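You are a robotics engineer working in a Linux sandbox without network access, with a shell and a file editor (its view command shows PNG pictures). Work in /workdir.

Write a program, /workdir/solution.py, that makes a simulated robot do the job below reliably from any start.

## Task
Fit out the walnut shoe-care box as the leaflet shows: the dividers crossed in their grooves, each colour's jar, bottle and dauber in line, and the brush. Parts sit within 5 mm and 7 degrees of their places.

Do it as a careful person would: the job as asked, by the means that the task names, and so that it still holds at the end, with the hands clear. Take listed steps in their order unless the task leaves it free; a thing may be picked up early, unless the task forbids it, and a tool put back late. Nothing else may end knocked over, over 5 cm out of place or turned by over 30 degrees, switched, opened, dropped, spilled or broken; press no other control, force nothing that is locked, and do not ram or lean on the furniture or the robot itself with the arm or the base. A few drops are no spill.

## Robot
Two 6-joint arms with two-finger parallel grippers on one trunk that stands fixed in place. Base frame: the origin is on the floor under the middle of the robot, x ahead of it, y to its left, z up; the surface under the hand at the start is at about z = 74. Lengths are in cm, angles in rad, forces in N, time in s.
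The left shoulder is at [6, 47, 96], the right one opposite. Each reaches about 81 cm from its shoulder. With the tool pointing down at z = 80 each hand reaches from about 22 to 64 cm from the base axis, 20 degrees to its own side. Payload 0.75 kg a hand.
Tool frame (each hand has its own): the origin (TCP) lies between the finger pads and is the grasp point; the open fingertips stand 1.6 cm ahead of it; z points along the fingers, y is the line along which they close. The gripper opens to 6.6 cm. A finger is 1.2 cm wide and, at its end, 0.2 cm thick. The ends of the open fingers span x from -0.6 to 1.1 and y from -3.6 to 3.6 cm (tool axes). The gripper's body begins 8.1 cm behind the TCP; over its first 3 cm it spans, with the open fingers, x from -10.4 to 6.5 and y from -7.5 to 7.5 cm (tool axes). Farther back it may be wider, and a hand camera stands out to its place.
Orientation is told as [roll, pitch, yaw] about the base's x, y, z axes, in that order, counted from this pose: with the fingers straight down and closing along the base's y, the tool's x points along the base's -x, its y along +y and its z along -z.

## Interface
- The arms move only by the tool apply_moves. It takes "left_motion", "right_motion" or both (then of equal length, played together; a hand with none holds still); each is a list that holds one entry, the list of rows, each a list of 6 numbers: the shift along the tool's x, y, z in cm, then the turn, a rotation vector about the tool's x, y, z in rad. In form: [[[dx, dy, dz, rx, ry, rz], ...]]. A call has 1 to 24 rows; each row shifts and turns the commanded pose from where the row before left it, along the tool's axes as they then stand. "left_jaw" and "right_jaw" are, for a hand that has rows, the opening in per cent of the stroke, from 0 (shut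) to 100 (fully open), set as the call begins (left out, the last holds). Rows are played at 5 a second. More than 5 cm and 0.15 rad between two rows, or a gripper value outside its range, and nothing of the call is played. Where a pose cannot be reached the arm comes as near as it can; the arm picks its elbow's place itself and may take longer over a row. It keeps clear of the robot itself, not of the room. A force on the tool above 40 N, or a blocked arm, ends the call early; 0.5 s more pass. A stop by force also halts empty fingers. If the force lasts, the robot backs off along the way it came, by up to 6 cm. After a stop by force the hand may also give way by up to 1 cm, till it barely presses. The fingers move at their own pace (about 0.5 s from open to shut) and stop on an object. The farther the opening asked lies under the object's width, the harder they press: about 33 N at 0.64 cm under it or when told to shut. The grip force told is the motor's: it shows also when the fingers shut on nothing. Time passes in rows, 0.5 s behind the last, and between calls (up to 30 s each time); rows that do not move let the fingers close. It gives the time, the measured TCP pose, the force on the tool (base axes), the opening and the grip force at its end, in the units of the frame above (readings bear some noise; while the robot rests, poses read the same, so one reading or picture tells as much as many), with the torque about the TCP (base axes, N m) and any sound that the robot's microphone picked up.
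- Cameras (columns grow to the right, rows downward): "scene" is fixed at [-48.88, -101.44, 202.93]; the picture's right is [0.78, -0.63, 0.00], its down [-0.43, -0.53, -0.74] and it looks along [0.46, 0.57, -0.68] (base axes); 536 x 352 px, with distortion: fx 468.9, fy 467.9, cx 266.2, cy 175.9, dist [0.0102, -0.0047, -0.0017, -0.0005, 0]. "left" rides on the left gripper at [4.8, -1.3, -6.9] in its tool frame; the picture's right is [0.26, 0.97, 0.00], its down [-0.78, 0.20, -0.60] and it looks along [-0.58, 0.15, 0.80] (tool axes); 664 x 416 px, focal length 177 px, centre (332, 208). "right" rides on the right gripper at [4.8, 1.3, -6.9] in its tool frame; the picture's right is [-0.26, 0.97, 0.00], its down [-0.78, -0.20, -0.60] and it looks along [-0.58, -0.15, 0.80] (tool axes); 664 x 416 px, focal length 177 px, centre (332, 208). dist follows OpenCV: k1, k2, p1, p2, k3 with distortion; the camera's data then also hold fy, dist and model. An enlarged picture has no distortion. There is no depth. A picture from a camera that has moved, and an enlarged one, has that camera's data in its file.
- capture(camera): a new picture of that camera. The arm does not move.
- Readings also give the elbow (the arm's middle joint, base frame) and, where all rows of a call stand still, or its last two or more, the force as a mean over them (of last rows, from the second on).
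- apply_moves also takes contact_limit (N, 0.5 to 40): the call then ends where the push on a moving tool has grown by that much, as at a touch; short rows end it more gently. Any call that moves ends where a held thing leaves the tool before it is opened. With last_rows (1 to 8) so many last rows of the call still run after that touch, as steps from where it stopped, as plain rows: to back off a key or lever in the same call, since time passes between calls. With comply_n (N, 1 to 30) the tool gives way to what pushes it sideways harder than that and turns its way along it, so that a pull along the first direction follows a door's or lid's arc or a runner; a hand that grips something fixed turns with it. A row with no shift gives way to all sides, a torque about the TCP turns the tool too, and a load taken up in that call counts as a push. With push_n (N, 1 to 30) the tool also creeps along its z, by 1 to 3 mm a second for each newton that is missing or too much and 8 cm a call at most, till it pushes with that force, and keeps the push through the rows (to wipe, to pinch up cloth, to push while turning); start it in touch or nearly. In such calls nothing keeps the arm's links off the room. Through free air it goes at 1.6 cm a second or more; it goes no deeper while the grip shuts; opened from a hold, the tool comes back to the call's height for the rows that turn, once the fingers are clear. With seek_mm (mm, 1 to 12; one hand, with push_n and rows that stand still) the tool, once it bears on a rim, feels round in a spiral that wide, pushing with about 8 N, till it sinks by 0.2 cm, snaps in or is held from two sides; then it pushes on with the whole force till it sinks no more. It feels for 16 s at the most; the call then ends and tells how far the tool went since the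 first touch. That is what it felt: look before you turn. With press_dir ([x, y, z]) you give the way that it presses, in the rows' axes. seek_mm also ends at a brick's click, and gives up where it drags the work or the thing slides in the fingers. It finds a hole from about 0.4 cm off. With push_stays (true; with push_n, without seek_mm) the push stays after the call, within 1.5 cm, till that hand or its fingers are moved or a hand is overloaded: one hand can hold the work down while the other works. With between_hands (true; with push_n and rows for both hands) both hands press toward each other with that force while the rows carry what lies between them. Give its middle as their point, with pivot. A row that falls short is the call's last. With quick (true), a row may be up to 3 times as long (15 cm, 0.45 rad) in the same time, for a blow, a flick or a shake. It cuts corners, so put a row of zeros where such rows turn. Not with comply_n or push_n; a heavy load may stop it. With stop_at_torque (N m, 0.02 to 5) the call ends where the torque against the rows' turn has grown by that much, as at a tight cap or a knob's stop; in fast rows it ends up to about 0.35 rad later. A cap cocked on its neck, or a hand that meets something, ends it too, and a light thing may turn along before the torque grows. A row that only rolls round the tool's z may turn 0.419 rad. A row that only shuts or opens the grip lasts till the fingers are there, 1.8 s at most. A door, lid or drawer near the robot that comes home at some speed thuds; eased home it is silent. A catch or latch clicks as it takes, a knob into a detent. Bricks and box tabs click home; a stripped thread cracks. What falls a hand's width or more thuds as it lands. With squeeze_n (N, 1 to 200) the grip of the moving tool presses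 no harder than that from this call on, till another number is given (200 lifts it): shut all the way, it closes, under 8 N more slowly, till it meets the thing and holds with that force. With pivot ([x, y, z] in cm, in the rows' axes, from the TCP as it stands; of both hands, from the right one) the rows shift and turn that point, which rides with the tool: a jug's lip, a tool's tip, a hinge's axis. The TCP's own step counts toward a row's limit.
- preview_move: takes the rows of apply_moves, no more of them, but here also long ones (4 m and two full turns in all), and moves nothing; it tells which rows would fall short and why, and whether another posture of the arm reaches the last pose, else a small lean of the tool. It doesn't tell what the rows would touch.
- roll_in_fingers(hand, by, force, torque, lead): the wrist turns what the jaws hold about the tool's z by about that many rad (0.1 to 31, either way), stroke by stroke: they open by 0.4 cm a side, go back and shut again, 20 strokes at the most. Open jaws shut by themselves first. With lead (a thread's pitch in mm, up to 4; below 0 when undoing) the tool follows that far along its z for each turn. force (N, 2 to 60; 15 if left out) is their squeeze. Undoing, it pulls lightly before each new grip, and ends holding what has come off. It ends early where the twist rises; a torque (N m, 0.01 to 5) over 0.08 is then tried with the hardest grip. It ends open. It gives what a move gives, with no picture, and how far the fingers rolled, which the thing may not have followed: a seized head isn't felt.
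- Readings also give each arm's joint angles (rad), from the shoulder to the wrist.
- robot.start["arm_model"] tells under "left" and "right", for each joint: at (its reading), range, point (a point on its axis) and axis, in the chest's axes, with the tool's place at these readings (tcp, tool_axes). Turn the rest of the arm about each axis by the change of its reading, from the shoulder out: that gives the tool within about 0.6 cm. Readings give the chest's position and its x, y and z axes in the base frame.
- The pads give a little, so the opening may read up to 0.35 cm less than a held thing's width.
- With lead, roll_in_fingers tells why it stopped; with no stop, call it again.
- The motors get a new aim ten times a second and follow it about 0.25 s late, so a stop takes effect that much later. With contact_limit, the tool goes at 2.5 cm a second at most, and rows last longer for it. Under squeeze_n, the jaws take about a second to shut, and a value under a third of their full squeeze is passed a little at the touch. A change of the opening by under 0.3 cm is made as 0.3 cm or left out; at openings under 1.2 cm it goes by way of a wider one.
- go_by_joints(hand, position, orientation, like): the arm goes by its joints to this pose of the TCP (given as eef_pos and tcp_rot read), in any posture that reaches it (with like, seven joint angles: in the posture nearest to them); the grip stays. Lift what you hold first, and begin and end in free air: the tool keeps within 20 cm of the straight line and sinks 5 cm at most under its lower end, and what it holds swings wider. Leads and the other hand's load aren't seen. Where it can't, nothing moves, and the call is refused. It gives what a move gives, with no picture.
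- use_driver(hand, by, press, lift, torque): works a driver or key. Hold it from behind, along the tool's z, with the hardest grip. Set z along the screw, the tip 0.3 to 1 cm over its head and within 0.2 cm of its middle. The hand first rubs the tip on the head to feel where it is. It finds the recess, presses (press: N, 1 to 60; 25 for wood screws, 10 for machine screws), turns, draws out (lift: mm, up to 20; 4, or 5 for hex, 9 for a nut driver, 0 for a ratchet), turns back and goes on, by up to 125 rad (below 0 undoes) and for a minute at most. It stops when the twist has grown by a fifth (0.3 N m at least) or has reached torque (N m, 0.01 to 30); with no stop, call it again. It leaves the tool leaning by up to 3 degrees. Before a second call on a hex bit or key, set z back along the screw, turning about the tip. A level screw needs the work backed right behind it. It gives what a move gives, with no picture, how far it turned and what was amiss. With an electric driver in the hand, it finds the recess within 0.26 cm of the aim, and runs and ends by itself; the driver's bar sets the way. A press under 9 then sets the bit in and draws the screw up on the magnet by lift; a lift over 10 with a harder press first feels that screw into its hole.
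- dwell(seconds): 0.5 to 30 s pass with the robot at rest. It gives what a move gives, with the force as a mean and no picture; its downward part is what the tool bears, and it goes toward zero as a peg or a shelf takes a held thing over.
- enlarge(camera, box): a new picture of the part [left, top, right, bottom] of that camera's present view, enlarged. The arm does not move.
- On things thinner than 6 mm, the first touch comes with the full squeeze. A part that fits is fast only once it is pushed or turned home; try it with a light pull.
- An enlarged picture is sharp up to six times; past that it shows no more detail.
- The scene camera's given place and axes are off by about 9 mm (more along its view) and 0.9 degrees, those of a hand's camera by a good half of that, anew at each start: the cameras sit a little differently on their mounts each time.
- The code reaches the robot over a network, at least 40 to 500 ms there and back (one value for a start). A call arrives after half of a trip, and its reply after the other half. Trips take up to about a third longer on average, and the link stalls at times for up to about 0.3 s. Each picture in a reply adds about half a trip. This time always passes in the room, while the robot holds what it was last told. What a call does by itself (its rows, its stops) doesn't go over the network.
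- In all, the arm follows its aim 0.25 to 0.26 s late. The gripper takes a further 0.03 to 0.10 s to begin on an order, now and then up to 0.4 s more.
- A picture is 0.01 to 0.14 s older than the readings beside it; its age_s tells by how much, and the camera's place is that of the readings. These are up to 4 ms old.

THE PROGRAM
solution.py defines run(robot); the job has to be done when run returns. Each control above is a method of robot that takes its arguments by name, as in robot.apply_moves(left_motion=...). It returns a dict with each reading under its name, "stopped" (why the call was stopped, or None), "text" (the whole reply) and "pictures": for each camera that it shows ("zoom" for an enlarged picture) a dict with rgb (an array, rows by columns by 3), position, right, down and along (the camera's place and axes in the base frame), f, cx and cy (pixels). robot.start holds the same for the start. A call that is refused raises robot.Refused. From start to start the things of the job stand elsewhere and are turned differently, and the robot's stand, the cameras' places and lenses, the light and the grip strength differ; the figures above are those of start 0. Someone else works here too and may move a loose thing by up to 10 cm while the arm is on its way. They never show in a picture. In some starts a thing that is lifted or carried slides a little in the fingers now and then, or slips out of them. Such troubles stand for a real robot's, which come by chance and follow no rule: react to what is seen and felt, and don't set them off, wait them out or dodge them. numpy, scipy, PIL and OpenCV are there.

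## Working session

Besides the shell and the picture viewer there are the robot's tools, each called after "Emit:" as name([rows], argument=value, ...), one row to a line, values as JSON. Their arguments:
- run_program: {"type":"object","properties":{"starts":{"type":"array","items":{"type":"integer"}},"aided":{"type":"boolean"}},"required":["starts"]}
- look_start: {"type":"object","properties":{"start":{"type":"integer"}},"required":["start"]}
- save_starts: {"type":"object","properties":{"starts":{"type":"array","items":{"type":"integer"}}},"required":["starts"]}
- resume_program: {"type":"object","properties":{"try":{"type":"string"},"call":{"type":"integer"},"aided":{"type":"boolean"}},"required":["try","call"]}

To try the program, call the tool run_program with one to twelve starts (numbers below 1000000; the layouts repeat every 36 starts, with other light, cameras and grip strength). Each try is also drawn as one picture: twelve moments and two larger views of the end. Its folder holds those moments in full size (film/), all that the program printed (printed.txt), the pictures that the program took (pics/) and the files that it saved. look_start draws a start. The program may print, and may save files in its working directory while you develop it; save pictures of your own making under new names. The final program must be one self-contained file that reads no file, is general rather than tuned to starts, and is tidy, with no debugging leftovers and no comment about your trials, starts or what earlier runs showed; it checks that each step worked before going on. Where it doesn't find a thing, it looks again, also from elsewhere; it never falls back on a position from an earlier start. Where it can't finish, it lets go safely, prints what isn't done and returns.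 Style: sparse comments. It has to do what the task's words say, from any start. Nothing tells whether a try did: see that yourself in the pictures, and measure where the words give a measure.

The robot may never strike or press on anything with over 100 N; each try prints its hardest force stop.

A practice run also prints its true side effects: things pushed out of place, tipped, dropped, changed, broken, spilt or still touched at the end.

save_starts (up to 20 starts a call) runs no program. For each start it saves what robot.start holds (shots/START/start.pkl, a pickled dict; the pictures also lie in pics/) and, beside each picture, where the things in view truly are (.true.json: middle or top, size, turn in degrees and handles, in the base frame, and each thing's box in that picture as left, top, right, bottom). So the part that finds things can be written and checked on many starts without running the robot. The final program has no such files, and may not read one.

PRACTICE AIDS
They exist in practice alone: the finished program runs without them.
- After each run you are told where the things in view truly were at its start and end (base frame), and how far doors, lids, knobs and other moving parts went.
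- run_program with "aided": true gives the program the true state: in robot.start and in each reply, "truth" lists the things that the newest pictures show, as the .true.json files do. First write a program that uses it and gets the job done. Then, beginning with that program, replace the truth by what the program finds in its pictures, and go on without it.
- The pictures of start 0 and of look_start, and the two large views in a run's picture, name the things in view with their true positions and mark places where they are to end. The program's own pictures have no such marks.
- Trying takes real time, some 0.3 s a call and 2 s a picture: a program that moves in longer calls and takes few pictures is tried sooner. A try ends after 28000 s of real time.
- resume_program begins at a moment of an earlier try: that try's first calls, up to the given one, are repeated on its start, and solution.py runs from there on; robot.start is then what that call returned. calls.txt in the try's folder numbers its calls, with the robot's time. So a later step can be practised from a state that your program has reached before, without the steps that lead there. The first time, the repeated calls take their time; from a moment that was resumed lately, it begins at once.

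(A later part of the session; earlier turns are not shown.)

```bash
cd /workdir && cat src/f_bench.py src/g_plan.py
```

```text
# ---------------------------------------------------------------- the bench as the pictures show it

SURVEY = [((33, 8, 100), -10, 10), ((52, 8, 99), -25, 22), ((44, 14, 100), -65, 15),
          ((54, 36, 99), -45, 5), ((44, 30, 99), 15, 12), ((30, 30, 101), 0, 0)]
SEARCHES = 5
STOCK = [LONG] + [SHORT] * 3 + BOTTLES + JARS + DAUBERS + [BRUSH]


class Part:
    """A part's pose is kept in the box's frame while it is in the box, and is None while it is held or lost."""

    def __init__(self, kind):
        self.kind, self.T, self.boxed, self.seat = kind, None, False, None
        self.last = np.array([45.0, 0.0, TABLE])
        self.searches = SEARCHES


class Bench:
    def __init__(self, robot):
        self.arms = [Arm(robot, hand) for hand in HANDS]
        self.calibration = Calibration(self.arms)
        self.parts, self.racks = [Part(kind) for kind in STOCK], []
        self.ground = self.busy = None
        self.just_found = False

    @property
    def box(self):
        return self.calibration.box

    def where(self, part):
        return self.box @ part.T if part.boxed else part.T

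    def put(self, part, T):
        local = inv(self.box) @ T
        part.boxed = bool((np.abs(carry(local, part.kind.middle)[:2]) < (7.6, 15.05)).all())
        part.T, part.last = local if part.boxed else T, carry(T, part.kind.middle)

    def things(self, without=None):
        """Shapes and poses of all that is known to stand on the table."""
        parts = [(p.kind.shape, self.where(p)) for p in self.parts if p.T is not None and p is not without]
        return parts + self.racks + ([(BOX, self.box)] if self.calibration.place.any() else [])

    def room(self, poses, balls, without=None, more=()):
        """For each pose, the balls' least distance from known things, and their depth in what may be a thing."""
        X = carry(poses, balls[:, :3]).reshape(-1, 3)
        radii = np.tile(balls[:, 3], len(X) // len(balls))
        free = X[:, 2] - TABLE
        for shape, T in self.things(without) + list(more):
            local = carry(inv(T), X)
            near = np.flatnonzero((np.abs(local - shape.centre) < shape.extent + 3 + radii[:, None]).all(1))
            free[near] = np.minimum(free[near], shape.distance(local[near]))
        depth = (self.ground.height(X) if self.ground else 12) + TABLE + radii - X[:, 2]
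        return (free - radii).reshape(-1, len(balls)).min(1), np.maximum(depth.reshape(-1, len(balls)).max(1), 0)

    def other(self, arm):
        return self.arms[arm is self.arms[0]]

    def company(self, arm):
        """The other hand and its load, as things."""
        other = self.other(arm)
        return [(GRIPPER, other.tool), (other.held[0].kind.shape, other.load)] if other.held else []

    def travel(self, arm, goal):
        """Takes the arm to the goal's angles, as low over everything as is safe."""
        balls, start = arm.balls, arm.now
        line = arm.true_pose(np.linspace(start, goal, 2 + int(np.abs(goal - start).max() / 0.04)))
        heights, routes = line[:, 2, 3].copy(), []
        apart = np.linalg.norm(line[:, None, :2, 3] - line[[0, -1], :2, 3], axis=2)
        excused = np.maximum(self.room(line[[0, -1]], balls)[1] - 0.4 * apart, 0).max(1)
        for rise in np.arange(0, 22, 1.5):
            line[:, 2, 3] = np.maximum(heights, min(heights[0], heights[-1]) + rise)
            path = arm.angles(line)[0]
            free, depth = self.room(arm.true_pose(path), balls, more=self.company(arm))
            lack = np.maximum(np.minimum(0.6 + 0.5 * apart.min(1), 1.8) - free, 0).max()
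            routes.append((30 * lack + 2 * np.maximum(depth - excused, 0).max() + rise, rise, path, line[:, 2, 3] - heights))
            if routes[-1][0] == rise:
                break
        _, _, path, raised = min(routes, key=lambda route: route[:2])
        if raised[0] > 1:
            arm.glide(arm.true_pose(path[0]), 3.0)
        if raised[-1] > 1:
            arm.follow(path[1:])
            arm.glide(arm.true_pose(goal), 3.0)
        else:
            arm.follow(np.vstack([path[1:], goal]))

    def park(self, arm):
        goal = arm.angles(tool_pose((30, 42 * arm.side, 106), -0.2 * arm.side, 0.1))[0]
        if np.abs(arm.now - goal).max() > 0.15:
            self.travel(arm, goal)

    def call(self, arm):
        """Clears the table for this arm."""
        self.busy = self.other(arm)
        self.park(self.busy)
        self.busy = arm

    def shoot(self, arm):
        return Shot(arm, *arm.capture())

    def vantage(self, arm, target, distance, tried=(), along=None):
        """Angles from which the camera sees the target well, unlike those tried or along a line, and what they cost."""
        radial = heading(target - arm.links.shoulder)
        choices = itertools.product(np.radians(np.arange(-90, 91, 18)), np.radians(np.arange(-10, 51, 12)), (-0.8, 0, 0.8), (0, 5))
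        T = np.array([tool_pose(target, radial + a, lean, roll) @ pose((-2.5, 0, -distance - more)) for a, lean, roll, more in choices])
        c, cost = arm.angles(T)[0], arm.strain(T) + 0.1 * (np.linalg.norm(T[:, :3, 3] - target, axis=1) - distance)
        free, depth = self.room(T, gripper_balls(arm.side, OPEN), more=self.company(arm))
        cost += 10 * np.maximum(2.8 - free, 0) + depth
        eyes = (T @ arm.mount)[:, :3, 3]
        if along is not None:
            cost += 4 * np.maximum(0.6 - np.abs(unit(eyes - target) @ along), 0)
        for shape, where in self.things() + self.company(arm):
            back = inv(where)
            if shape.distance(carry(back, target)[None])[0] > 0.2:
                cost += 1.5 * shape.hides(np.tile(carry(back, target), (len(T), 1)), carry(back, eyes))
        for other in tried:
            cost += 4 * np.exp(-((c - other) ** 2).sum(1) / 0.8)
        return c[cost.argmin()], cost.min()

    def view(self, target, distance, shots=(), arms=None):
        """A picture of the target from a new side, by the arm that takes it most easily."""
        offers = []
        for arm in arms or self.arms:
            goal, cost = self.vantage(arm, np.array(target), distance, [s.angles for s in shots if s.arm is arm])
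            offers.append((cost + (arm is not self.busy) + 99 * bool(arm.held), arm, goal))
        _, arm, goal = min(offers, key=lambda offer: offer[0])
        self.call(arm)
        arm.jaw = arm.jaw if arm.held else OPEN
        self.travel(arm, goal)
        return self.shoot(arm)

    def watch(self, arm, target):
        """A picture by the free hand, which sees from the side how this one holds its part."""
        other = self.other(arm)
        self.travel(other, self.vantage(other, target, 13, along=arm.tool[:3, 1])[0])
        return self.shoot(other)

    def anchor(self, shot):
        """Ties a picture to the box, if it shows it."""
        appears = self.check_box(shot)
        shot.camera = self.box @ inv(appears) @ shot.camera
        return shot

    def blockers(self, shot, without=None):
        held = shot.arm.held
        own = [(held[0].kind.shape, shot.tool @ inv(held[1]))] if held and held[0] is not without else []
        return self.things(without) + own + self.company(shot.arm)

    def box_share(self, shot):
        return shot.sees(carry(self.box, grid((-7, 0, 7), (-14, -7, 0, 7, 14), [RIM]))).mean()

    def see_box(self, shot):
        """Refines the calibration by a picture. Gives the box's pose as it appears there, and whether the picture speaks against it."""
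        if not self.box_share(shot):
            return None, False
        blockers = [(shape, T) for shape, T in self.blockers(shot) if shape is not BOX]
        freedom = self.calibration.freedom(shot)
        found = fit([(shot, BOX, self.box)], freedom, blockers)
        print("   box fit", round(found.score, 2), round(found.weakest, 2), found.count, gap(self.box, found.motion @ self.box).round(3))  # dbg
        if found.weakest < 0.37 or found.count < 40:
            return None, found.count > 40 and found.weakest < (0.33 if found.count > 100 else 0.2)
        appears = inv(shot.camera) @ found.motion @ self.box
        self.calibration.update(shot, freedom, found)
        return shot.camera @ appears, False

    def check_box(self, shot):
        """The box's pose as a picture shows it, or as it is known where the picture can't tell."""
        appears, denied = self.see_box(shot)
        if denied and not self.just_found:
            raise BoxMoved("the box isn't where it was")
        return self.box if appears is None else appears

    def find_box(self, shots):
        chart = Chart(shots, (10, -46), (86, 44), 0.6)
        self.calibration.put_box(chart.peaks(BOX_PROBES, np.eye(4), np.radians(np.arange(0, 360, 8)), 1)[0][1])
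        rough, guesses = self.box, []
        shots = sorted(shots, key=lambda s: -self.box_share(s) / np.linalg.norm(s.eye - rough[:3, 3]) ** 0.5)
        for flip, along in itertools.product((np.eye(4), HALF_TURN), (-3, 3)):
            T = rough @ pose((0, along, 0)) @ flip
            fits = [fit([(s, BOX, T)], loose(rough[:3, 3], (1.5, 2, 1), (0.03, 0.03, 0.08))) for s in shots[:3]]
            guesses.append((np.mean([f.score for f in fits]), max(fits, key=lambda f: f.score).motion @ T))
        self.calibration.put_box(max(guesses, key=lambda guess: guess[0])[1], 1.5)
        return sum(self.see_box(s)[0] is not None for s in shots if self.box_share(s) > 0.3) > 1

    def plain(self, part, T, shot):
        """The share of a part at T that a picture would show."""
        size = part.kind.size
        X = carry(T, grid(*[(-a / 2.5, a / 2.5) for a in size[:2]], size[2] * np.array([0.4, 1])))
        seen = shot.sees(X)
        for shape, where in self.blockers(shot, part):
            seen &= ~shape.hides(carry(inv(where), X), carry(inv(where), shot.eye))
        return seen.mean()

    def measure(self, part, T, shots, shift=0.4, tilt=0.0):
        """Fits a part, near T, to the pictures that show it best."""
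        kind = part.kind
        worth = [self.plain(part, T, shot) ** 2 / np.linalg.norm(shot.eye - T[:3, 3]) for shot in shots]
        best = [shots[k] for n, k in enumerate(np.argsort(worth)[:-5:-1]) if n == 0 or worth[k] > 0.005]
        upright = T[2, 2] > 0.99
        turns = (tilt * (not (kind.flat and upright and tilt < 0.1)), tilt, 0 if kind.round and upright else shift / 8 + tilt)
        freedom = loose(carry(T, kind.middle), (shift, shift, 0.12 + 4 * tilt), turns, turn([0, 0, heading(T[:3, 0])]))
        found = fit([(shot, kind.shape, T) for shot in best], freedom, self.things(part))
        return found.score * min(1, found.count / 25), found.motion @ T

    def measure_either(self, part, T, shots, shift, tilt):
        """As measure, but a divider that doesn't stand is also tried with its edges swapped."""
        flips = [np.eye(4)] + [about(part.kind.middle, (np.pi, 0, 0))] * bool(part.kind.flat and tilt)
        return max((self.measure(part, T @ flip, shots, shift, tilt) for flip in flips), key=lambda found: found[0])

    def crowded(self, part, T):
        X = carry(T, part.kind.balls[:, :3])
        things = [(shape, where) for shape, where in self.things(part) if shape is not part.kind.rack]
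        return any((shape.distance(carry(inv(where), X)) < 0).mean() > 0.25 for shape, where in things)

    def find(self, part, chart, rests):
        """Looks for a part all over a chart."""
        kind, guesses, best = part.kind, [], (0, 0, None)
        beyond = (np.abs(carry(inv(self.box), chart.floor)[..., :2]) - (7.6, 15.05)).max(-1)
        for rest in rests:
            allowed = beyond < kind.size.max() / 4 if rest.boxed else beyond > 0
            peaks = chart.peaks(rest.probes, rest.T, rest.yaws, 2 if rest.tilt else 14 if kind is SHORT else 5, allowed)
            guesses += [(likely - rest.tilt, rest, T) for likely, T in peaks if likely > 0.4 and not self.crowded(part, T)]
        for likely, rest, T in sorted(guesses, key=lambda guess: -guess[0])[:3 + len(rests) // 2]:
            score, seen = self.measure_either(part, T, chart.views, 0.4 + 2 * rest.tilt, rest.tilt)
            best = max(best, (likely + 1.5 * score, score, seen), key=lambda guess: guess[0])
        total, score, T = best
        print("   find", kind.name, len(rests), round(total, 2), round(score, 2), None if T is None else np.r_[carry(T, kind.middle), T[2, :3]].round(2))  # dbg
        if total > kind.sure and score > 0.25:
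            self.put(part, T)
        return part.T is not None

    def locate(self, part):
        """Looks for a part around where it was last, from more and more sides, then all over the table."""
        part.T, part.seat, shots = None, None, []
        part.searches -= 1
        centre = np.r_[part.last[:2], TABLE + 3]
        for reach in (0, 0, 0, 0, 9, 9, 9):
            angle = 2.1 * len(shots)
            shots.append(self.anchor(self.view(centre + reach * np.array([math.cos(angle), math.sin(angle), 0]), 22, shots)))
            if len(shots) > 2 and self.find(part, Chart(shots, centre[:2] - 21 - reach, centre[:2] + 21 + reach), part.kind.rests):
                return True
        return self.find(part, Chart(shots + self.look_round()), part.kind.rests)

    def roll_call(self, shot, but=None):
        """Notes as lost the loose parts that a picture should show plainly and doesn't; tells whether all are there."""
        complete = True
        for part in self.parts:
            if part.T is not None and part.seat is None and part is not but:
                T = self.where(part)
                near = np.linalg.norm(carry(T, part.kind.middle) - shot.eye) < 22
                if near and self.plain(part, T, shot) > 0.7 and self.measure(part, T, [shot], 0.3)[0] < 0.12:
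                    print("   MISSING", part.kind.name, self.measure(part, T, [shot], 0.3)[0])  # dbg
                    part.T, complete = None, False
        return complete

    def relocate_box(self):
        centre, shots = self.box[:3, 3] + 3 * UP, []
        for _ in range(3):
            shots.append(self.view(centre, 26, shots))
        self.just_found = self.find_box(shots) or self.find_box(self.look_round())
        return self.just_found

    def look_round(self):
        shots = []
        for arm in self.arms:
            if arm.held:
                continue
            self.call(arm)
            arm.jaw, takes = OPEN, []
            for (x, y, z), azimuth, lean in SURVEY:
                self.travel(arm, arm.angles(tool_pose((x, y * arm.side, z), math.radians(azimuth) * arm.side, math.radians(lean)))[0])
                takes.append(arm.capture())
            if self.ground is None:
                learn_camera(arm, takes)
            shots += [Shot(arm, *take) for take in takes]
        return shots

    def survey(self):
        shots = self.look_round()
        found = self.find_box(shots)
        for arm in self.arms[::-1]:
            near = []
            for offset in ((0, 0, 3), (0, 0, 3), (0, 0, 3), (10, 14 * arm.side, 3)):
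                near.append(self.view(self.box[:3, 3] + offset, 20, near, [arm]))
                if self.box_share(near[-1]) > 0.3:
                    found = self.see_box(near[-1])[0] is not None
            shots += near
        if not found and not self.relocate_box():
            return False
        for shot in shots:
            shot.refresh()
        chart = Chart(shots)
        self.ground = Ground(chart, self.box)
        for part in self.parts:
            self.find(part, chart, part.kind.rests[:1])
        self.racks = [(p.kind.rack, shifted(p.T, (0, 0, TABLE - p.T[2, 3]))) for p in self.parts if p.T is not None and p.kind.rack]
        self.ground.explain(self.things())
        return True


# ---------------------------------------------------------------- planning

LIFT, STAGE = 4.4, 9.0  # how far a part is raised after a pick, and from how far a hand comes to take one over
HANDOVER = 12.0


class Seat:
    """A place for a part, in the box's frame if it lies in the box."""

    def __init__(self, kind, T, boxed=True):
        self.kind, self.T, self.boxed = kind, T, boxed

    def offset(self, T):
        """How far a part's middle lies from its place, and by what angle it is turned out of it."""
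        D = inv(self.T) @ T
        angle = math.atan2(np.linalg.norm(D[:2, 2]), D[2, 2])
        if not self.kind.round:
            angle = math.hypot(angle, math.atan2(D[1, 0], abs(D[0, 0])))
        return np.linalg.norm(carry(D, self.kind.middle) - self.kind.middle), angle

    def holds(self, T):
        shift, angle = self.offset(T)
        return shift < 0.42 and angle < 0.1


STEPS = [[Seat(LONG, planar(*CROSS, FLOOR, np.pi / 2))],
         [Seat(SHORT, planar(CROSS[0], y, FLOOR, 0)) for y in GROOVES],
         [Seat(kind, pose((JAR_ROW, y, FLOOR))) for kind, y in zip(JARS, COLUMNS)],
         [Seat(kind, pose((BOTTLE_ROW, y, FLOOR))) for kind, y in zip(BOTTLES, COLUMNS)],
         [Seat(kind, pose((HOLE_ROW, y, FLOOR))) for kind, y in zip(DAUBERS, COLUMNS)],
         [Seat(BRUSH, pose((0, BAY, FLOOR)))]]


class Leg:
    """One pick and one placing: the arm, its grasp in the part's frame, and the part's turns at both ends."""

    def __init__(self, cost=np.inf, part=None, seat=None, arm=None, grips=None, grasp=None, turns=None):
        self.cost, self.part, self.seat, self.arm, self.grips, self.grasp, self.turns = cost, part, seat, arm, grips, grasp, turns
        self.relay = False


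def cheapest(legs):
    return min(legs, key=lambda leg: leg.cost, default=Leg())


class Planner:
    """Chooses arms and grasps. A part gets to its seat at once, by way of a station, or from hand to hand."""

    def __init__(self, bench):
        self.bench, self.known = bench, {}
        self.failures, self.misses = [], collections.Counter()

    def costs(self, arm, part, T, grips, grasp=None, more=()):
        """The cost of holding the part at T, for each of its turns and grasps."""
        tools = T @ part.kind.turns[:, None] @ (grips.poses if grasp is None else grasp)
        cost = 0.7 * arm.strain(tools) + 0.3 * arm.strain(shifted(tools, LIFT * UP)) + 1.5 * (1 + tools[..., 2, 2])
        cost[(np.abs(tools[..., 2, 1]) > grips.slant) | (tools[..., 2, 2] > -0.4 + 0.2 * (grasp is not None))] = np.inf
        fair = np.isfinite(cost)
        if fair.any():
            balls = gripper_balls(arm.side, min(OPEN, grips.width + 1.7))
            body = balls[:, 3] > 1.5
            fingers, depth = self.bench.room(tools[fair], balls[~body], part, more)
            rest, deeper = self.bench.room(tools[fair], balls[body], part, more)
            cost[fair] += (8 * np.maximum(0.5 - fingers, 0) ** 2 + 2 * np.maximum(1.5 - rest, 0) ** 2 + 0.15 * np.maximum(depth, deeper)
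                           + np.where((fingers < -0.15) | (rest < 0.1), np.inf, 0))
            for hand, tool in self.failures:
                if hand == arm.hand:
                    cost[fair] += 1.5 * np.exp(-((tools[fair] - tool) ** 2 * (20, 20, 20, 1)).sum((1, 2)) / 4)
        return cost

    def options(self, arm, part, T):
        key = arm.hand, id(part), T.tobytes()
            self.known[key] = self.costs(arm, part, T, part.kind.grips)

    def leg(self, part, source, seat):
        kind, legs = part.kind, []
        for arm in self.bench.arms:
            pick, place = self.options(arm, part, source), self.options(arm, part, self.bench.where(seat))
            cost = pick.min(0) + place.min(0) + kind.grips.awkward + 3 * self.misses[arm, seat]
            g = cost.argmin()
            legs.append(Leg(cost[g], part, seat, arm, kind.grips, kind.grips.poses[g], kind.turns[[pick[:, g].argmin(), place[:, g].argmin()]]))
        return cheapest(legs)

    def lift(self, part):
        """The leg that takes up a part by a spare grasp, for the other hand."""
        kind, legs = part.kind, []
        for arm in self.bench.arms:
            cost = self.costs(arm, part, self.bench.where(part), kind.spare) + kind.spare.awkward + HANDOVER
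            t, g = np.unravel_index(cost.argmin(), cost.shape)
            legs.append(Leg(cost[t, g], part, None, arm, kind.spare, kind.spare.poses[g], kind.turns[[t]]))
        return cheapest(legs)

    def stations(self, part):
        """Free places where the part can wait for another grasp."""
        bench, kind = self.bench, part.kind
        seats = STEPS[4] if kind in DAUBERS else STEPS[2] + STEPS[3] if kind.round else []
        seats = [s for s in seats if not bench.crowded(part, bench.where(s))]
        if kind in DAUBERS:
            return seats
        yaws = [0] if kind.round else np.arange(6) * np.pi / 6
        spots = np.array([planar(x, y, TABLE, yaw) for x, y, yaw in grid(np.arange(bench.ground.front, 60, 3.0), np.arange(-27, 28, 3.0), yaws)])
        spots = spots[bench.ground.bears(spots, kind.balls) & (bench.room(shifted(spots, 2 * UP), kind.balls, part)[0] > 1.5)]
        reach = np.max([np.linalg.norm(spots[:, :3, 3] - arm.links.shoulder, axis=1) for arm in bench.arms], 0)
        return seats + [Seat(kind, T, False) for T in spots[np.argsort(reach, kind="stable")][:8 if kind.round else 30]]

    def by_way_of(self, part, station, goals):
        """What it costs to stop at a station, and to go on from there."""
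        toll = 2.5 if part.kind in JARS + BOTTLES else 4.0
        return toll + cheapest(self.leg(part, self.bench.where(station), seat) for seat in goals).cost

    def plan(self, part, seat, direct=True):
        """The first leg of the easiest way to the seat."""
        source = self.bench.where(part)
        best = self.leg(part, source, seat) if direct else Leg()
        for station in self.stations(part) if best.cost > 4 else ():
            first = self.leg(part, source, station)
            if station is not seat and first.cost + 2.5 < best.cost:
                first.cost, first.relay = first.cost + self.by_way_of(part, station, [seat]), True
                best = cheapest([best, first])
        return cheapest([best, self.lift(part)]) if direct and best.cost > HANDOVER else best

    def onward(self, arm, seat):
        """The leg that takes the held part, as it sits in the fingers, to a seat."""
        part, grasp = arm.held
        cost = self.costs(arm, part, self.bench.where(seat), arm.grips, grasp)[:, 0] + 3 * self.misses[arm, seat]
        return Leg(cost.min(), part, seat, arm, arm.grips, grasp, part.kind.turns[[0, cost.argmin()]])

    def meeting_poses(self, giver):
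        """Poses of the held part between the arms, with what they cost the giver."""
        bench, (part, grasp) = self.bench, giver.held
        angles = grid(-giver.side * np.radians(np.arange(0, 121, 20)), np.radians(np.arange(0, 91, 15)), np.radians(np.arange(0, 360, 20)))
        tools = np.array([tool_pose((0, 0, 0), *a) for a in angles])
        tools = shifted(tools, -carry(tools @ inv(grasp), [part.kind.middle])[:, 0])
        tools = np.concatenate([shifted(tools, point) for point in grid((32, 40), [0], (TABLE + 15, TABLE + 22))])
        cost = giver.strain(tools) + giver.strain(backed(tools, 6)) + np.maximum(0.3 + giver.side * tools[:, 1, 2], 0) * 10
        tools, cost = tools[cost < 3], cost[cost < 3]
        free, depth = bench.room(tools, giver.balls)
        return tools @ inv(grasp), cost + 2 * np.maximum(3 - free, 0) + depth + 0.03 * (tools[:, 2, 3] - TABLE)

    def handover(self, giver, grips, onward):
        """The leg in which the other hand takes the held part in the air, given what each of its grasps costs from then on."""
        bench, (part, grasp), taker = self.bench, giver.held, self.bench.other(giver)
        places, base = self.meeting_poses(giver)
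        theirs, mine = gripper_balls(giver.side, giver.opening + 1.2), gripper_balls(taker.side, min(OPEN, grips.width + 1.7))
        points, legs = carry(np.array([grasp, backed(grasp, 3)]), theirs[:, :3]), []
        for g, turned in grid(np.flatnonzero(np.isfinite(onward)), part.kind.turns[::1 + part.kind.round]):
            tool = turned @ grips.poses[g]
            own = carry(np.array([backed(tool, d) for d in (0, 2, 5)]), mine[:, :3])
            space = (np.linalg.norm(own[:, :, None, None] - points, axis=-1) - mine[:, 3, None, None] - theirs[:, 3]).min(axis=(0, 2, 3))
            tight = 3 * np.maximum(np.where(mine[:, 3] > 1.5, 2.5, 1.2) - space, 0).max() ** 2
            if space.min() > 0.4 and len(places):
                tools = places @ tool
                cost = base + taker.strain(tools) + taker.strain(backed(tools, STAGE)) + np.maximum(0.3 + taker.side * tools[:, 1, 2], 0) * 10
                few = np.argsort(cost)[:6]
                free, depth = bench.room(tools[few], mine)
                cost = cost[few] + 2 * np.maximum(3 - free, 0) + depth + onward[g] + grips.awkward[g] + tight
                legs.append(Leg(cost.min(), part, Seat(part.kind, places[few[cost.argmin()]], False), taker, grips, grips.poses[g], [turned]))
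        return cheapest(legs)

    def go_on(self, arm, goals, due):
        """The next leg for a held part. Its goals may be taken now only if they are due."""
        self.known, part, taker = {}, arm.held[0], self.bench.other(arm)
        kind, direct = part.kind, goals if due else []
        stops = [(seat, 0.0) for seat in direct] + [(s, self.by_way_of(part, s, goals)) for s in self.stations(part) if s not in direct]
        best = Leg()
        for seat, later in stops if arm.grips is kind.grips else ():
            leg = self.onward(arm, seat)
            leg.cost, leg.relay = leg.cost + min(later, 40), seat not in direct
            best = cheapest([best, leg])
        if best.cost > 25 and stops:
            onward = np.min([self.options(taker, part, self.bench.where(seat)).min(0) + later for seat, later in stops], 0)
            best = cheapest([best, self.handover(arm, kind.grips, onward + HANDOVER)])
        return best if best.cost < 60 else self.handover(arm, kind.spare, np.zeros(len(kind.spare.poses)))

    def bars(self, seats, part):
        """Tells whether filling the seats would put a loose part out of the hands' reach."""
        bench, grips = self.bench, part.kind.grips
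        if part.T is None or part.seat:
            return False
        coming = [(seat.kind.shape, bench.where(seat)) for seat in seats]
        now, later = (np.min([self.costs(arm, part, bench.where(part), grips, more=more) + grips.awkward for arm in bench.arms])
                      for more in ((), coming))
        return later > now + 2

    def next_leg(self, seats):
        """Among the open seats of a step, those whose parts have to change hands come first."""
        self.known = {}
        brush = self.bench.parts[-1]
        if seats[0].kind in DAUBERS and self.bars(seats, brush):
            leg = self.plan(brush, STEPS[-1][0], direct=False)
            if np.isfinite(leg.cost):
                return leg
        legs = [self.plan(part, seat) for seat in seats for part in self.bench.parts
                if part.kind is seat.kind and part.T is not None and part.seat is None]
        legs = [leg for leg in legs if np.isfinite(leg.cost)]
        waiting = [leg for leg in legs if leg.part.boxed]
        relays = [leg for leg in legs if leg.relay]
        if seats[0].kind is SHORT or not legs:
            return min(waiting or legs, key=lambda leg: leg.cost, default=None)
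        return max(waiting or relays or legs, key=lambda leg: leg.cost)
```

```bash
cd /workdir && cat src/h_job.py; cat dev/hook.py dev/main_exp.py dev/scenes.py dev/drop.py dev/state.py dev/t34.py dev/judge.py
```

```text
# ---------------------------------------------------------------- the job

def skew(grasp):
    """How far the fingers are canted against the faces of a brush or a divider."""
    return abs(grasp[1, 1] * grasp[2, 1])


class Job:
    def __init__(self, robot):
        self.bench = Bench(robot)
        self.planner = Planner(self.bench)
        self.checked, self.detours = [], 0

    def close_on(self, arm, leg, goal):
        arm.grip(0)
        print("   opening", arm.opening, gap(arm.tool, goal).round(3))  # dbg
        if not -0.45 < arm.opening - leg.grips.width < 0.25 + skew(leg.grasp):
            self.planner.failures.append((arm.hand, goal))
            raise Mishap("the fingers missed the %s" % leg.part.kind.name)

    def pick(self, leg):
        bench, arm, part, kind = self.bench, leg.arm, leg.part, leg.part.kind
        bench.call(arm)
        arm.jaw, self.detours = OPEN, 0
        T = bench.where(part) @ leg.turns[0]
        tip = carry(T @ leg.grasp, (PAD, 0, TIP))[2]
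        above = max(1.0, (carry(T, kind.balls[:, :3])[:, 2] + kind.balls[:, 3]).max() - tip) + 0.6
        bench.travel(arm, arm.angles(shifted(T @ leg.grasp, (above + 2.5) * UP))[0])
        shot = bench.shoot(arm)
        bench.check_box(shot)
        T = bench.where(part) @ leg.turns[0]
        score, seen = bench.measure_either(part, T, [shot], 0.3, 0.0 if T[2, 2] > 0.999 else 0.03)
        print("  pick", kind.name, arm.hand, "score", round(score, 2), "off", gap(T, seen).round(2), "lean", round(math.degrees(math.asin(leg.grasp[0, 2]))), "cost", round(leg.cost, 1), "relay" * leg.relay, "spare" * (leg.seat is None))  # dbg
        if score < 0.27:
            part.T = None
            raise Mishap("the %s isn't where it was" % kind.name)
        bench.put(part, seen)
        if not bench.roll_call(shot, part) or seen[:3, 2] @ T[:3, 2] < 0.9:
            raise Mishap("something has moved")
        goal = seen @ leg.grasp
        arm.jaw = min(OPEN, leg.grips.width + 1.7 + 2.5 * skew(leg.grasp))
        goal = shifted(goal, max(0, TABLE + 0.05 - carry(goal, arm.balls[:, :3])[:, 2].min()) * UP)
        arm.glide(shifted(goal, above * UP))
        arm.settle(goal, CONTACT, 0.15)
        arm.descend(goal, CONTACT)
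        grasp = inv(seen) @ arm.tool
        print("   down", gap(arm.tool, goal).round(3))  # dbg
        self.close_on(arm, leg, goal)
        grasp = grasp @ pose((0, carry(inv(grasp), carry(leg.grasp, CONTACT))[1], 0))
        arm.held, arm.grips, part.T, part.searches = (part, grasp), leg.grips, None, SEARCHES
        arm.glide(shifted(arm.tool, LIFT * UP), 1.2, False)

    def hand_over(self, giver, leg):
        bench, taker, part = self.bench, leg.arm, leg.part
        bench.call(giver)
        bench.travel(giver, giver.angles(leg.seat.T @ giver.held[1])[0])
        self.see_held(giver, bench.shoot(giver))
        T = giver.load @ leg.turns[0]
        taker.jaw, bench.busy = OPEN, taker
        bench.travel(taker, taker.angles(backed(T @ leg.grasp, STAGE))[0])
        try:
            taker.jaw = min(OPEN, leg.grips.width + 1.7)
            for distance in (4.5, 2.0):
                taker.glide(backed(T @ leg.grasp, distance), 1.5)
                score, seen = bench.measure_either(part, T, [bench.shoot(taker)], 0.35, 0.03)
                print("  take", part.kind.name, taker.hand, "score", round(score, 2), "off", gap(T, seen).round(2), "cost", round(leg.cost, 1))  # dbg
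                if score < 0.25 or seen[:3, 2] @ T[:3, 2] < 0.9:
                    giver.held = part, giver.held[1] if score < 0.25 else inv(seen) @ giver.tool
                    raise Mishap("the %s isn't held as it seemed" % part.kind.name)
                T = seen
            taker.glide(T @ leg.grasp, 1.0)
            taker.settle(T @ leg.grasp, CONTACT)
            self.close_on(taker, leg, T @ leg.grasp)
        except Mishap:
            taker.grip(min(OPEN, leg.grips.width + 1.7))
            taker.glide(backed(taker.tool, STAGE), 1.5, False)
            raise
        taker.held, taker.grips, giver.held = (part, leg.grasp), leg.grips, None
        giver.grip(min(OPEN, giver.opening + 1.2))
        giver.glide(backed(giver.tool, 6), 1.5, False)
        bench.call(taker)
        self.see_held(taker, bench.shoot(taker))

    def see_held(self, arm, shot):
        """Measures how the part sits in the fingers, by a picture of either hand."""
        (part, grasp), tool, T, own = arm.held, arm.tool, arm.load, shot.arm is arm
        cant = 0.15 * skew(grasp) * (not part.kind.round)
        blockers, fits = self.bench.things() + [(GRIPPER, tool)] * (not own), []
        for scale in (1, 4):
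            shifts, turns = (0.2 * scale, 0.05, 0.2 * scale), (0.015 + cant * scale, 0.04 * scale, 0.012)
            if not own:
                shifts, turns = (0.12, 0, 0.12), (0, 0.04 * scale, 0)
            freedom = loose(carry(tool, CONTACT), shifts, turns, tool[:3, :3])
            fits.append(fit([(shot, part.kind.shape, T)], freedom, blockers))
        found = fits[int(fits[1].score > fits[0].score + 0.05)]
        print("   held" if own else "   watched", [round(float(f.score), 2) for f in fits], found.count, gap(inv(tool) @ T, inv(tool) @ found.motion @ T).round(3))  # dbg
        if found.score > 0.2:
            arm.held = part, inv(found.motion @ T) @ tool

    def aim(self, leg, depth, watched):
        """Looks at the seat and at the part in the fingers, and hovers just over the seat. Gives the tool's pose that seats the part."""
        bench, arm = self.bench, leg.arm
        for _ in range(4):
            if watched:
                side = bench.watch(arm, arm.load[:3, 3] + UP)
                box_there = bench.check_box(side)
            shot = bench.shoot(arm)
            self.see_held(arm, shot)
            box = bench.check_box(shot)
            if watched:
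                side.camera = box @ inv(box_there) @ side.camera
                self.see_held(arm, side)
            if not bench.roll_call(shot) and not leg.seat.boxed:
                raise Mishap("something has moved")
            goal = (box @ leg.seat.T if leg.seat.boxed else leg.seat.T) @ leg.turns[1] @ arm.held[1]
            if np.linalg.norm(gap(arm.tool, goal)[3:]) < 0.1:
                arm.glide(shifted(goal, (depth + 0.5) * UP), 1.0)
                return goal
            self.approach(leg, depth)
        raise Mishap("the %s doesn't stay put in the fingers" % leg.part.kind.name)

    def approach(self, leg, depth):
        arm = leg.arm
        other = self.planner.onward(arm, leg.seat)
        if not np.isfinite(other.cost):
            raise Mishap("the %s can't be put down as it is held" % leg.part.kind.name)
        leg.turns = other.turns
        goal = self.bench.where(leg.seat) @ leg.turns[1] @ arm.held[1]
        self.bench.call(arm)
        self.bench.travel(arm, arm.angles(shifted(goal, (depth + 1.8) * UP))[0])

    def work_in(self, arm, goal, start, end, rows, sway):
        """Lowers the part from one height over its seat to another, swaying it lightly so that it finds its way."""
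        part, grasp = arm.held
        foot = inv(grasp)[:3, 3]
        axes = (goal @ inv(grasp))[:2, :2]
        light = arm.nimble(arm.angles(goal)[0], foot)
        sway = sway * np.array([1, 1, 0.0 if part.kind.round else 0.08])
        path = [arm.now]
        for k in range(1, rows + 1):
            wave = sway * np.sin(2 * np.pi * k / np.array([17, 7.3, 11.5])) * min(1, (rows - k) / 2)
            c = arm.angles(shifted(goal, (start + (end - start) * k / rows) * UP))[0]
            path.append(c + light @ np.r_[axes @ wave[:2], wave[2]])
        arm.track(np.array(path))
        print("   work", round(start, 1), round(end, 1), "left", round(arm.height(goal, CONTACT), 2), gap(arm.tool, goal).round(3))  # dbg
        return arm.height(goal, CONTACT)

    def insert(self, arm, goal, depth, attempt):
        """Works a divider or a dauber into its narrow seat, and tells whether it went home."""
        sway = (0.12, 0.18, 0.25)[attempt % 3]
        arm.settle(goal, inv(arm.held[1])[:3, 3], 0.06)
        print("   hover", gap(arm.tool, shifted(goal, (depth + 0.5) * UP)).round(3))  # dbg
        if (self.work_in(arm, goal, depth + 0.3, depth - 0.6, 20, sway) > depth - 0.2
                or self.work_in(arm, goal, depth - 0.6, depth - 1.1, 14, sway) > depth - 0.6):
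            return False
        left = self.work_in(arm, goal, depth - 1.1, -0.3, 18, 0.08)
        return left < 0.2 or left < 1.3 and self.work_in(arm, goal, -0.3, -0.7, 18, 0.15) < 0.2

    def lower(self, arm, goal, sway):
        arm.settle(goal, inv(arm.held[1])[:3, 3], 0.1)
        arm.glide(shifted(goal, -0.2 * UP), 0.8, False)
        print("   down", gap(arm.tool, goal).round(3))  # dbg
        return arm.height(goal, CONTACT) < 0.1 or self.work_in(arm, goal, -0.2, -0.6, 8, sway) < 1.0

    def place(self, leg):
        bench, arm, part, kind = self.bench, leg.arm, leg.part, leg.part.kind
        depth = RIM - FLOOR if leg.seat.boxed else 0.0
        self.approach(leg, depth)
        narrow = leg.seat.boxed and kind.size[1] < 3
        hidden = kind in DAUBERS and not -0.2 < -arm.held[1][2, 0] < 0.6
        for attempt in range(4):
            goal = self.aim(leg, depth, narrow and (hidden or attempt > 0))
            if self.insert(arm, goal, depth, attempt) if narrow else self.lower(arm, goal, 0.1 * leg.seat.boxed):
                break
            arm.glide(shifted(goal, (depth + 1.8) * UP), 1.0, False)
            bench.calibration.unsettle(0.1, 0.005)
        else:
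            self.planner.failures.append((arm.hand, goal))
            self.planner.misses[arm, leg.seat] += 1
            raise Mishap("the %s doesn't go down" % kind.name)
        bench.calibration.unsettle(0.05, 0.002)
        bench.put(part, bench.where(leg.seat) @ leg.turns[1])
        part.seat = None if leg.relay else leg.seat
        self.release(arm)
        shot, bench.just_found = bench.anchor(bench.shoot(arm)), False
        score, seen = bench.measure(part, bench.where(part), [shot], 0.25, 0.03)
        print("  placed", kind.name, round(score, 2), gap(bench.where(part), seen).round(3))  # dbg
        if score < 0.25:
            part.T = part.seat = None
        elif not leg.seat.boxed:
            bench.put(part, bench.measure(part, bench.where(part), [shot])[1])

    def release(self, arm):
        width, arm.held = arm.opening, None
        arm.grip(min(OPEN, width + 1.0))
        arm.glide(shifted(arm.tool, 2.8 * UP), 1.0, False)
        arm.jaw = OPEN
        arm.glide(shifted(arm.tool, 2.4 * UP), 2.0)

    def inspect(self, parts):
        """Checks seated parts from several sides; one that is out of place is taken as loose again."""
        bench, shots = self.bench, []
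        for _ in range(4):
            target = np.mean([bench.where(part)[:3, 3] for part in parts], 0)
            shots.append(bench.anchor(bench.view(target + 3 * UP, 16, shots)))
            if len(shots) > 1:
                found = [(part, *bench.measure(part, bench.where(part), shots, 0.2, 0.03)) for part in parts]
                for part, score, seen in found: print("  inspect", part.kind.name, round(score, 2), np.round(part.seat.offset(inv(bench.box) @ seen), 3))  # dbg
                found = [(part, score, seen) for part, score, seen in found if score < 0.3 or not part.seat.holds(inv(bench.box) @ seen)]
                parts = [part for part, _, _ in found]
                if not parts:
                    return True
        for part, score, seen in found:
            print("UNSEATED", part.kind.name)  # dbg
            bench.put(part, seen)
            part.seat, part.T = None, part.T if score >= 0.3 else None
        return False

    def abandon(self, arm):
        """Lays the held part down on a free spot, whichever way up."""
        bench, part, balls = self.bench, arm.held[0], arm.balls
        height = TABLE + (balls[:, 2] + balls[:, 3]).max() + 0.1
        spots = grid(np.arange(bench.ground.front, 60, 3.0), np.arange(-36, 37, 3.0), np.arange(8) * np.pi / 4)
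        tools = np.array([tool_pose((x, y, height), azimuth) for x, y, azimuth in spots])
        free, depth = bench.room(shifted(tools, 2 * UP), balls)
        goal = tools[(arm.strain(tools) + depth - 4 * free + 5 * ~bench.ground.bears(tools, balls[-len(part.kind.balls):])).argmin()]
        bench.call(arm)
        bench.travel(arm, arm.angles(shifted(goal, 2 * UP))[0])
        arm.glide(goal, 1.0, False)
        part.last = carry(arm.load, part.kind.middle)
        self.release(arm)

    def open_seats(self, step):
        return [seat for seat in step if not any(part.seat is seat for part in self.bench.parts)]

    def pass_on(self, arm, step):
        """Deals with a part that is in the hand with no leg under way."""
        part = arm.held[0]
        goals = [seat for seats in STEPS for seat in self.open_seats(seats) if seat.kind is part.kind]
        self.detours += 1
        leg = self.planner.go_on(arm, goals, goals[0] in step) if self.detours < 7 else Leg()
        if not np.isfinite(leg.cost):
            print("ABANDON", part.kind.name)  # dbg
            self.abandon(arm)
        elif leg.arm is arm:
            self.place(leg)
        else:
            self.hand_over(arm, leg)

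    def advance(self):
        """Takes the next step, and tells whether there was one left."""
        bench, planner = self.bench, self.planner
        step = next((step for step in STEPS if self.open_seats(step) or step not in self.checked), [])
        seats = self.open_seats(step)
        for arm in bench.arms:
            if arm.held:
                self.pass_on(arm, step)
                return True
        for part in bench.parts:
            if part.T is None and part.searches:
                bench.locate(part)
        if not step:
            return False
        if not seats:
            if self.inspect([part for part in bench.parts if part.seat in step or part.seat and part.kind.round and step is STEPS[-1]]):
                self.checked.append(step)
            return True
        leg = planner.next_leg(seats)
        if leg is None:
            doubtful = [part for part in bench.parts if part.searches and not part.seat and any(part.kind is seat.kind for seat in seats)]
            for part in doubtful:
                part.T = None
            return bool(doubtful)
        self.pick(leg)
        if leg.seat:
            self.place(leg)
        return True

    def recover(self, trouble):
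        """Gets the busy arm clear, and finds out what the hands still hold."""
        bench, busy = self.bench, self.bench.busy
        for arm in bench.arms:
            if arm.held:
                held, part = arm.held, arm.held[0]
                part.last, arm.held = carry(arm.load, part.kind.middle), None
                arm.grip(0)
                arm.held = held if arm.opening > arm.grips.width - 0.45 else None
        if busy.held:
            busy.glide(shifted(busy.tool, max(1.0, TABLE + RIM + 2 - busy.load[2, 3]) * UP), 1.0, False)
        elif busy.jaw < OPEN:
            self.release(busy)
        elif isinstance(trouble, Stopped):
            busy.glide(shifted(busy.tool, 3 * UP), 1.0, False)
        if isinstance(trouble, BoxMoved):
            bench.relocate_box()

    def run(self):
        bench, trouble = self.bench, None
        if not bench.survey():
            return
        for _ in range(90):
            try:
                if trouble:
                    self.recover(trouble)
                trouble = None
                if not self.advance():
                    break
            except Mishap as mishap:
                trouble = mishap
                print("MISHAP", trouble, "opening", bench.busy.opening, bench.busy.tool[:3, 3].round(1))  # dbg
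        for arm in bench.arms:
            if arm.held:
                self.abandon(arm)
        for arm in bench.arms:
            bench.park(arm)
        missing = [seat.kind.name for step in STEPS for seat in self.open_seats(step)]
        print("Not in place: " + ", ".join(missing) if missing else "The box is fitted out.")


# ---- development hook
import pickle, sys, time, traceback
_log = open('log.txt', 'w')
def print(*a):
    _log.write(' '.join(str(x) for x in a) + '\n'); _log.flush()
class Recorder:
    def __init__(self, robot):
        self.robot, self.start, self.Refused, self.calls = robot, robot.start, robot.Refused, []
        self.truth = {}
        self.keep(robot.start)
    def keep(self, r):
        for i, t in enumerate(r.get('truth', [])): self.truth[t['name']] = t
    def __getattr__(self, name):
        def call(**k):
            r = getattr(self.robot, name)(**k)
            slim = {a: b for a, b in r.items() if a != 'pictures'}
            slim['pictures'] = {c: dict(p, rgb=cv2.imencode('.jpg', p['rgb'], [cv2.IMWRITE_JPEG_QUALITY, 96, cv2.IMWRITE_JPEG_SAMPLING_FACTOR, cv2.IMWRITE_JPEG_SAMPLING_FACTOR_444])[1]) for c, p in r.get('pictures', {}).items()}
            self.calls.append((name, k, slim)); self.keep(r)
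            if r.get('stopped'): print('   STOP', len(self.calls), r['stopped'])
            if name in ('capture', 'enlarge'):
                _pictures[0] += 1; print('   [call %d picture %d]' % (len(self.calls), _pictures[0]))
            return r
        return call
    def save(self, **more):
        pickle.dump(dict(start=self.start, calls=self.calls, fits=_fits, **more), open('rec.pkl', 'wb'))
_plain_fit, _fits = fit, {}
def fit(sights, freedom, blockers=(), coarse=True):
    found = _plain_fit(sights, freedom, blockers, coarse)
    for view, shape, T in sights:
        if hasattr(view, 'number') and view.number > 20:
            U = found.motion @ T
            E = shape.edges(carry(inv(U), view.eye), U[2, :3])
            _fits.setdefault(view.number, []).append(view.project(carry(U, E[:, :3])).astype(np.float32))
    return found
_plain_init, _pictures = Shot.__init__, [0]
def _numbered(self, *a, **k):
    _plain_init(self, *a, **k); self.number = _pictures[0]
Shot.__init__ = _numbered
def run(robot):
    np.set_printoptions(suppress=True, linewidth=200)
    robot = Recorder(robot)
    try:
        Job(robot).run()
    except Exception:
        print(traceback.format_exc())
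    robot.save()

SCENES = {30: ['long'], 31: ['short'], 32: ['bottle'], 33: ['jar'], 35: ['dauber'], 0: ['brush'], 1: ['short', 'dauber'], 2: ['bottle', 'dauber']}


# ---- practice only: lets go of a part so that it lands lying
import os, re
_number = int(re.findall(r'start(\d+)', os.getcwd())[-1]) if re.findall(r'start(\d+)', os.getcwd()) else -1
_todo = list(SCENES.get(_number, []))
print('cwd', os.getcwd(), _todo)
_plain_pick = Job.pick
def _pick(self, leg):
    _plain_pick(self, leg)
    name = leg.part.kind.name
    for word in _todo:
        if word in name:
            _todo.remove(word)
            arm, kind, bench = leg.arm, leg.part.kind, self.bench
            here = arm.load; best = None
            for _ in range(400):
                a, r = RNG.uniform(0, 6.28), RNG.uniform(0, 9) if kind not in DAUBERS else RNG.uniform(1.2, 3)
                axis = here[:3, 0] * RNG.choice([-1, 1]) if not kind.round else np.array([np.cos(a * 7), np.sin(a * 7), 0])
                T = about(carry(here, kind.middle), axis * (0.25 if kind in DAUBERS else 1.0 if kind in JARS + [BRUSH] else 0.6), (r * np.cos(a), r * np.sin(a), 0)) @ arm.tool
                cost = arm.strain(T) + 0.1 * r - 2 * min(bench.room(shifted(T, -3 * UP)[None], arm.balls)[0][0], 2) + 9 * (not bench.ground.bears((T @ inv(arm.held[1]))[None], kind.balls)[0] and kind not in DAUBERS)
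                if best is None or cost < best[0]: best = cost, T
            arm.glide(best[1], 1.0, False)
            print('DROP', name, carry(arm.load, kind.middle).round(1))
            arm.grip(OPEN)
    if arm_dropped(leg): raise Stopped('dropped')
def arm_dropped(leg): return leg.arm.jaw == OPEN
Job.pick = _pick
from lib import *
import io,contextlib
class Fake:
    def __init__(self,start): self.start=start
class Replay:
    """Gives the recorded replies in order."""
    def __init__(self,R): self.start,self.calls,self.i=R['start'],R['calls'],0
    def __getattr__(self,name):
        def call(**k):
            n,_,r=self.calls[self.i]; self.i+=1; assert n==name,(n,name,self.i)
            r=dict(r); r['pictures']={c:dict(p,rgb=cv2.imdecode(p['rgb'],1)) for c,p in r['pictures'].items()}
            return r
        return call
def surveyed(run):
    """The bench after the survey of a recorded run, from its pictures."""
    R=pickle.load(open(glob.glob(f'/workdir/runs/{run}')[0]+'/rec.pkl','rb'))
    b=Bench(Fake(R['start'])); takes={h:[] for h in HANDS}; order=[]
    for n,k,r in R['calls']:
        if n=='apply_moves': b.arms['right_motion' in k].note(r)
        if n=='capture' and len(order)<20:
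            h=k['camera']; a=b.arms[HANDS.index(h)]; p=r['pictures'][h]
            takes[h].append((dict(p,rgb=cv2.imdecode(p['rgb'],1)),a.now,a.opening)); order.append(h)
    with contextlib.redirect_stdout(io.StringIO()):
        shots=[]
        for a in b.arms:
            learn_camera(a,takes[a.hand][:6]); shots+=[Shot(a,*k) for k in takes[a.hand]]
        b.find_box(shots)
        for v in shots: v.refresh()
        chart=Chart(shots); b.ground=Ground(chart,b.box)
        for p in b.parts: b.find(p,chart,p.kind.rests[:1])
    b.racks=[(p.kind.rack,shifted(p.T,(0,0,TABLE-p.T[2,3]))) for p in b.parts if p.T is not None and p.kind.rack]
    b.ground.explain(b.things())
    return b
def cached(run):
    f=f'/workdir/dev/cache/{run}.pkl'
    if not glob.glob(f):
        b=surveyed(run)
        pickle.dump(dict(start=b.arms[0].robot.start,place=b.calibration.place,parts=[p.T for p in b.parts],ground=b.ground.__dict__,errors=[a.error for a in b.arms]),open(f,'wb'))
    S=pickle.load(open(f,'rb')); b=Bench(Fake(S['start'])); b.calibration.place=S['place']
    for a,e in zip(b.arms,S['errors']): a.error=e
    for p,T in zip(b.parts,S['parts']):
        if T is not None: b.put(p,T)
    b.racks=[(p.kind.rack,shifted(p.T,(0,0,TABLE-p.T[2,3]))) for p in b.parts if p.T is not None and p.kind.rack]
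    b.ground=Ground.__new__(Ground); b.ground.__dict__.update(S['ground'])
    return b
from t30 import *
# offline: parts lying in odd ways, spare grasps and handovers
def hold(b,leg):
    arm=leg.arm; T=b.where(leg.part)@leg.turns[0]
    arm.held,arm.grips,leg.part.T=(leg.part,leg.grasp),leg.grips,None
    arm.opening=leg.grips.width; arm.jaw=0
def chain(b,P,part,seat):
    t=time.time(); P.known={}; leg=P.plan(part,seat); out=[]
    if not np.isfinite(leg.cost): return 'NO PLAN'
    out.append(('SPARE ' if leg.seat is None else '')+show2(leg))
    if leg.seat is not None: return out,round(time.time()-t,1)
    hold(b,leg); arm=leg.arm
    for _ in range(4):
        leg=P.go_on(arm,[seat],True)
        if not np.isfinite(leg.cost): out.append('ABANDON'); break
        if leg.arm is arm: out.append('place '+show2(leg)); break
        out.append('hand '+show2(leg)+str(leg.seat.T[:3,3].round())+str(leg.seat.T[2,:3].round(1)))
        arm.held=None; arm.opening=6.6; arm.jaw=OPEN; arm=leg.arm; arm.held,arm.grips=(part,leg.grasp),leg.grips; arm.opening=leg.grips.width; arm.jaw=0
    arm.held=None; arm.opening=6.6; arm.jaw=OPEN
    return out,round(time.time()-t,1)
def show2(leg):
    g=leg.grasp
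    return f"{leg.arm.hand[0]} ax{g[:3,2].round(1)} at{carry(g,CONTACT).round(1)} c{leg.cost:.1f}"+(' relay' if leg.relay else '')+(' S' if leg.grips is leg.part.kind.spare else '')
if __name__=='__main__':
  b=cached(sys.argv[1]); P=Planner(b)
  print(b.box[:3,3].round(1), b.ground.front)
  for part,seat in ((b.parts[0],STEPS[0][0]),(b.parts[1],STEPS[1][0]),(b.parts[4],STEPS[3][0]),(b.parts[8],STEPS[2][0]),(b.parts[12],STEPS[4][0]),(b.parts[16],STEPS[5][0])):
    kind=part.kind; keep=b.where(part)
    rest=[r for r in kind.rests if not r.boxed and r.tilt==0.04][-1]
    for k in range(3):
        for _ in range(500):
            T=planar(RNG.uniform(28,58),RNG.uniform(-30,30),TABLE,RNG.uniform(0,6.28))@rest.T
            if b.room(shifted(T,3*UP)[None],kind.balls,part)[0][0]>1.0 and b.ground.bears(T[None],kind.balls)[0]: break
        b.put(part,T)
        print(kind.name,carry(T,kind.middle).round(1),T[:3,2].round(1),chain(b,P,part,seat))
    b.put(part,keep)
"""Summary of runs: mishaps from the log, and (aided) the truth at the end."""
import sys,glob,re,pickle,numpy as np
SEATS={'long divider':[(-1.1,2.75,2.7)],'short divider':[(-1.1,y,2.7) for y in (8.55,2.75,-3.05)],'buffing brush':[(0,-11.85,3.5)]}
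for c,y in zip(('black','brown','red','blue'),(11.45,5.65,-0.15,-5.95)):
    SEATS[c+' polish jar']=[(-4,y,3.65)]; SEATS[c+' tint bottle']=[(1.8,y,5.2)]; SEATS[c+' dauber']=[(6.2,y,6.2)]
def key(d): return [int(x) for x in re.findall(r'\d+',d)]
for d in sorted(sum([glob.glob('/workdir/runs/'+a) for a in sys.argv[1:]],[]),key=key):
    L=open(d+'/log.txt').read().splitlines()
    print('==',d.split('/')[-1],'|',([""]+[l for l in L if l.strip()])[-1][:100])
    for i,l in enumerate(L):
        if re.search('MISHAP|STOP|MISSING|UNSEATED|Error',l) or (l.startswith('   find') and i>60 and not re.search(r' 1 \d',l)): print('   ',i+1,l.strip()[:130])
    if not glob.glob(d+"/rec.pkl"): continue
    R=pickle.load(open(d+'/rec.pkl','rb')); last={}
    for n,k,r in R['calls']:
        for t in r.get('truth',[]): last[t['name']]=t
    if last:
        b=last['walnut shoe-care box']; a=np.radians(b['yaw']+90); out=[]
        for n,S in SEATS.items():
            if n in last:
                v=np.array(last[n]['centre'])-[*b['centre'][:2],74]; v=np.array([v[0]*np.cos(a)+v[1]*np.sin(a),-v[0]*np.sin(a)+v[1]*np.cos(a),v[2]])
                e=min(np.linalg.norm(v-s) for s in S); out.append((round(e,2),n,last[n]['tilt']))
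        print('    worst',[(float(e),n,t) for e,n,t in sorted(out)[-2:]],'max tilt',max(t for e,n,t in out),len(out))
```

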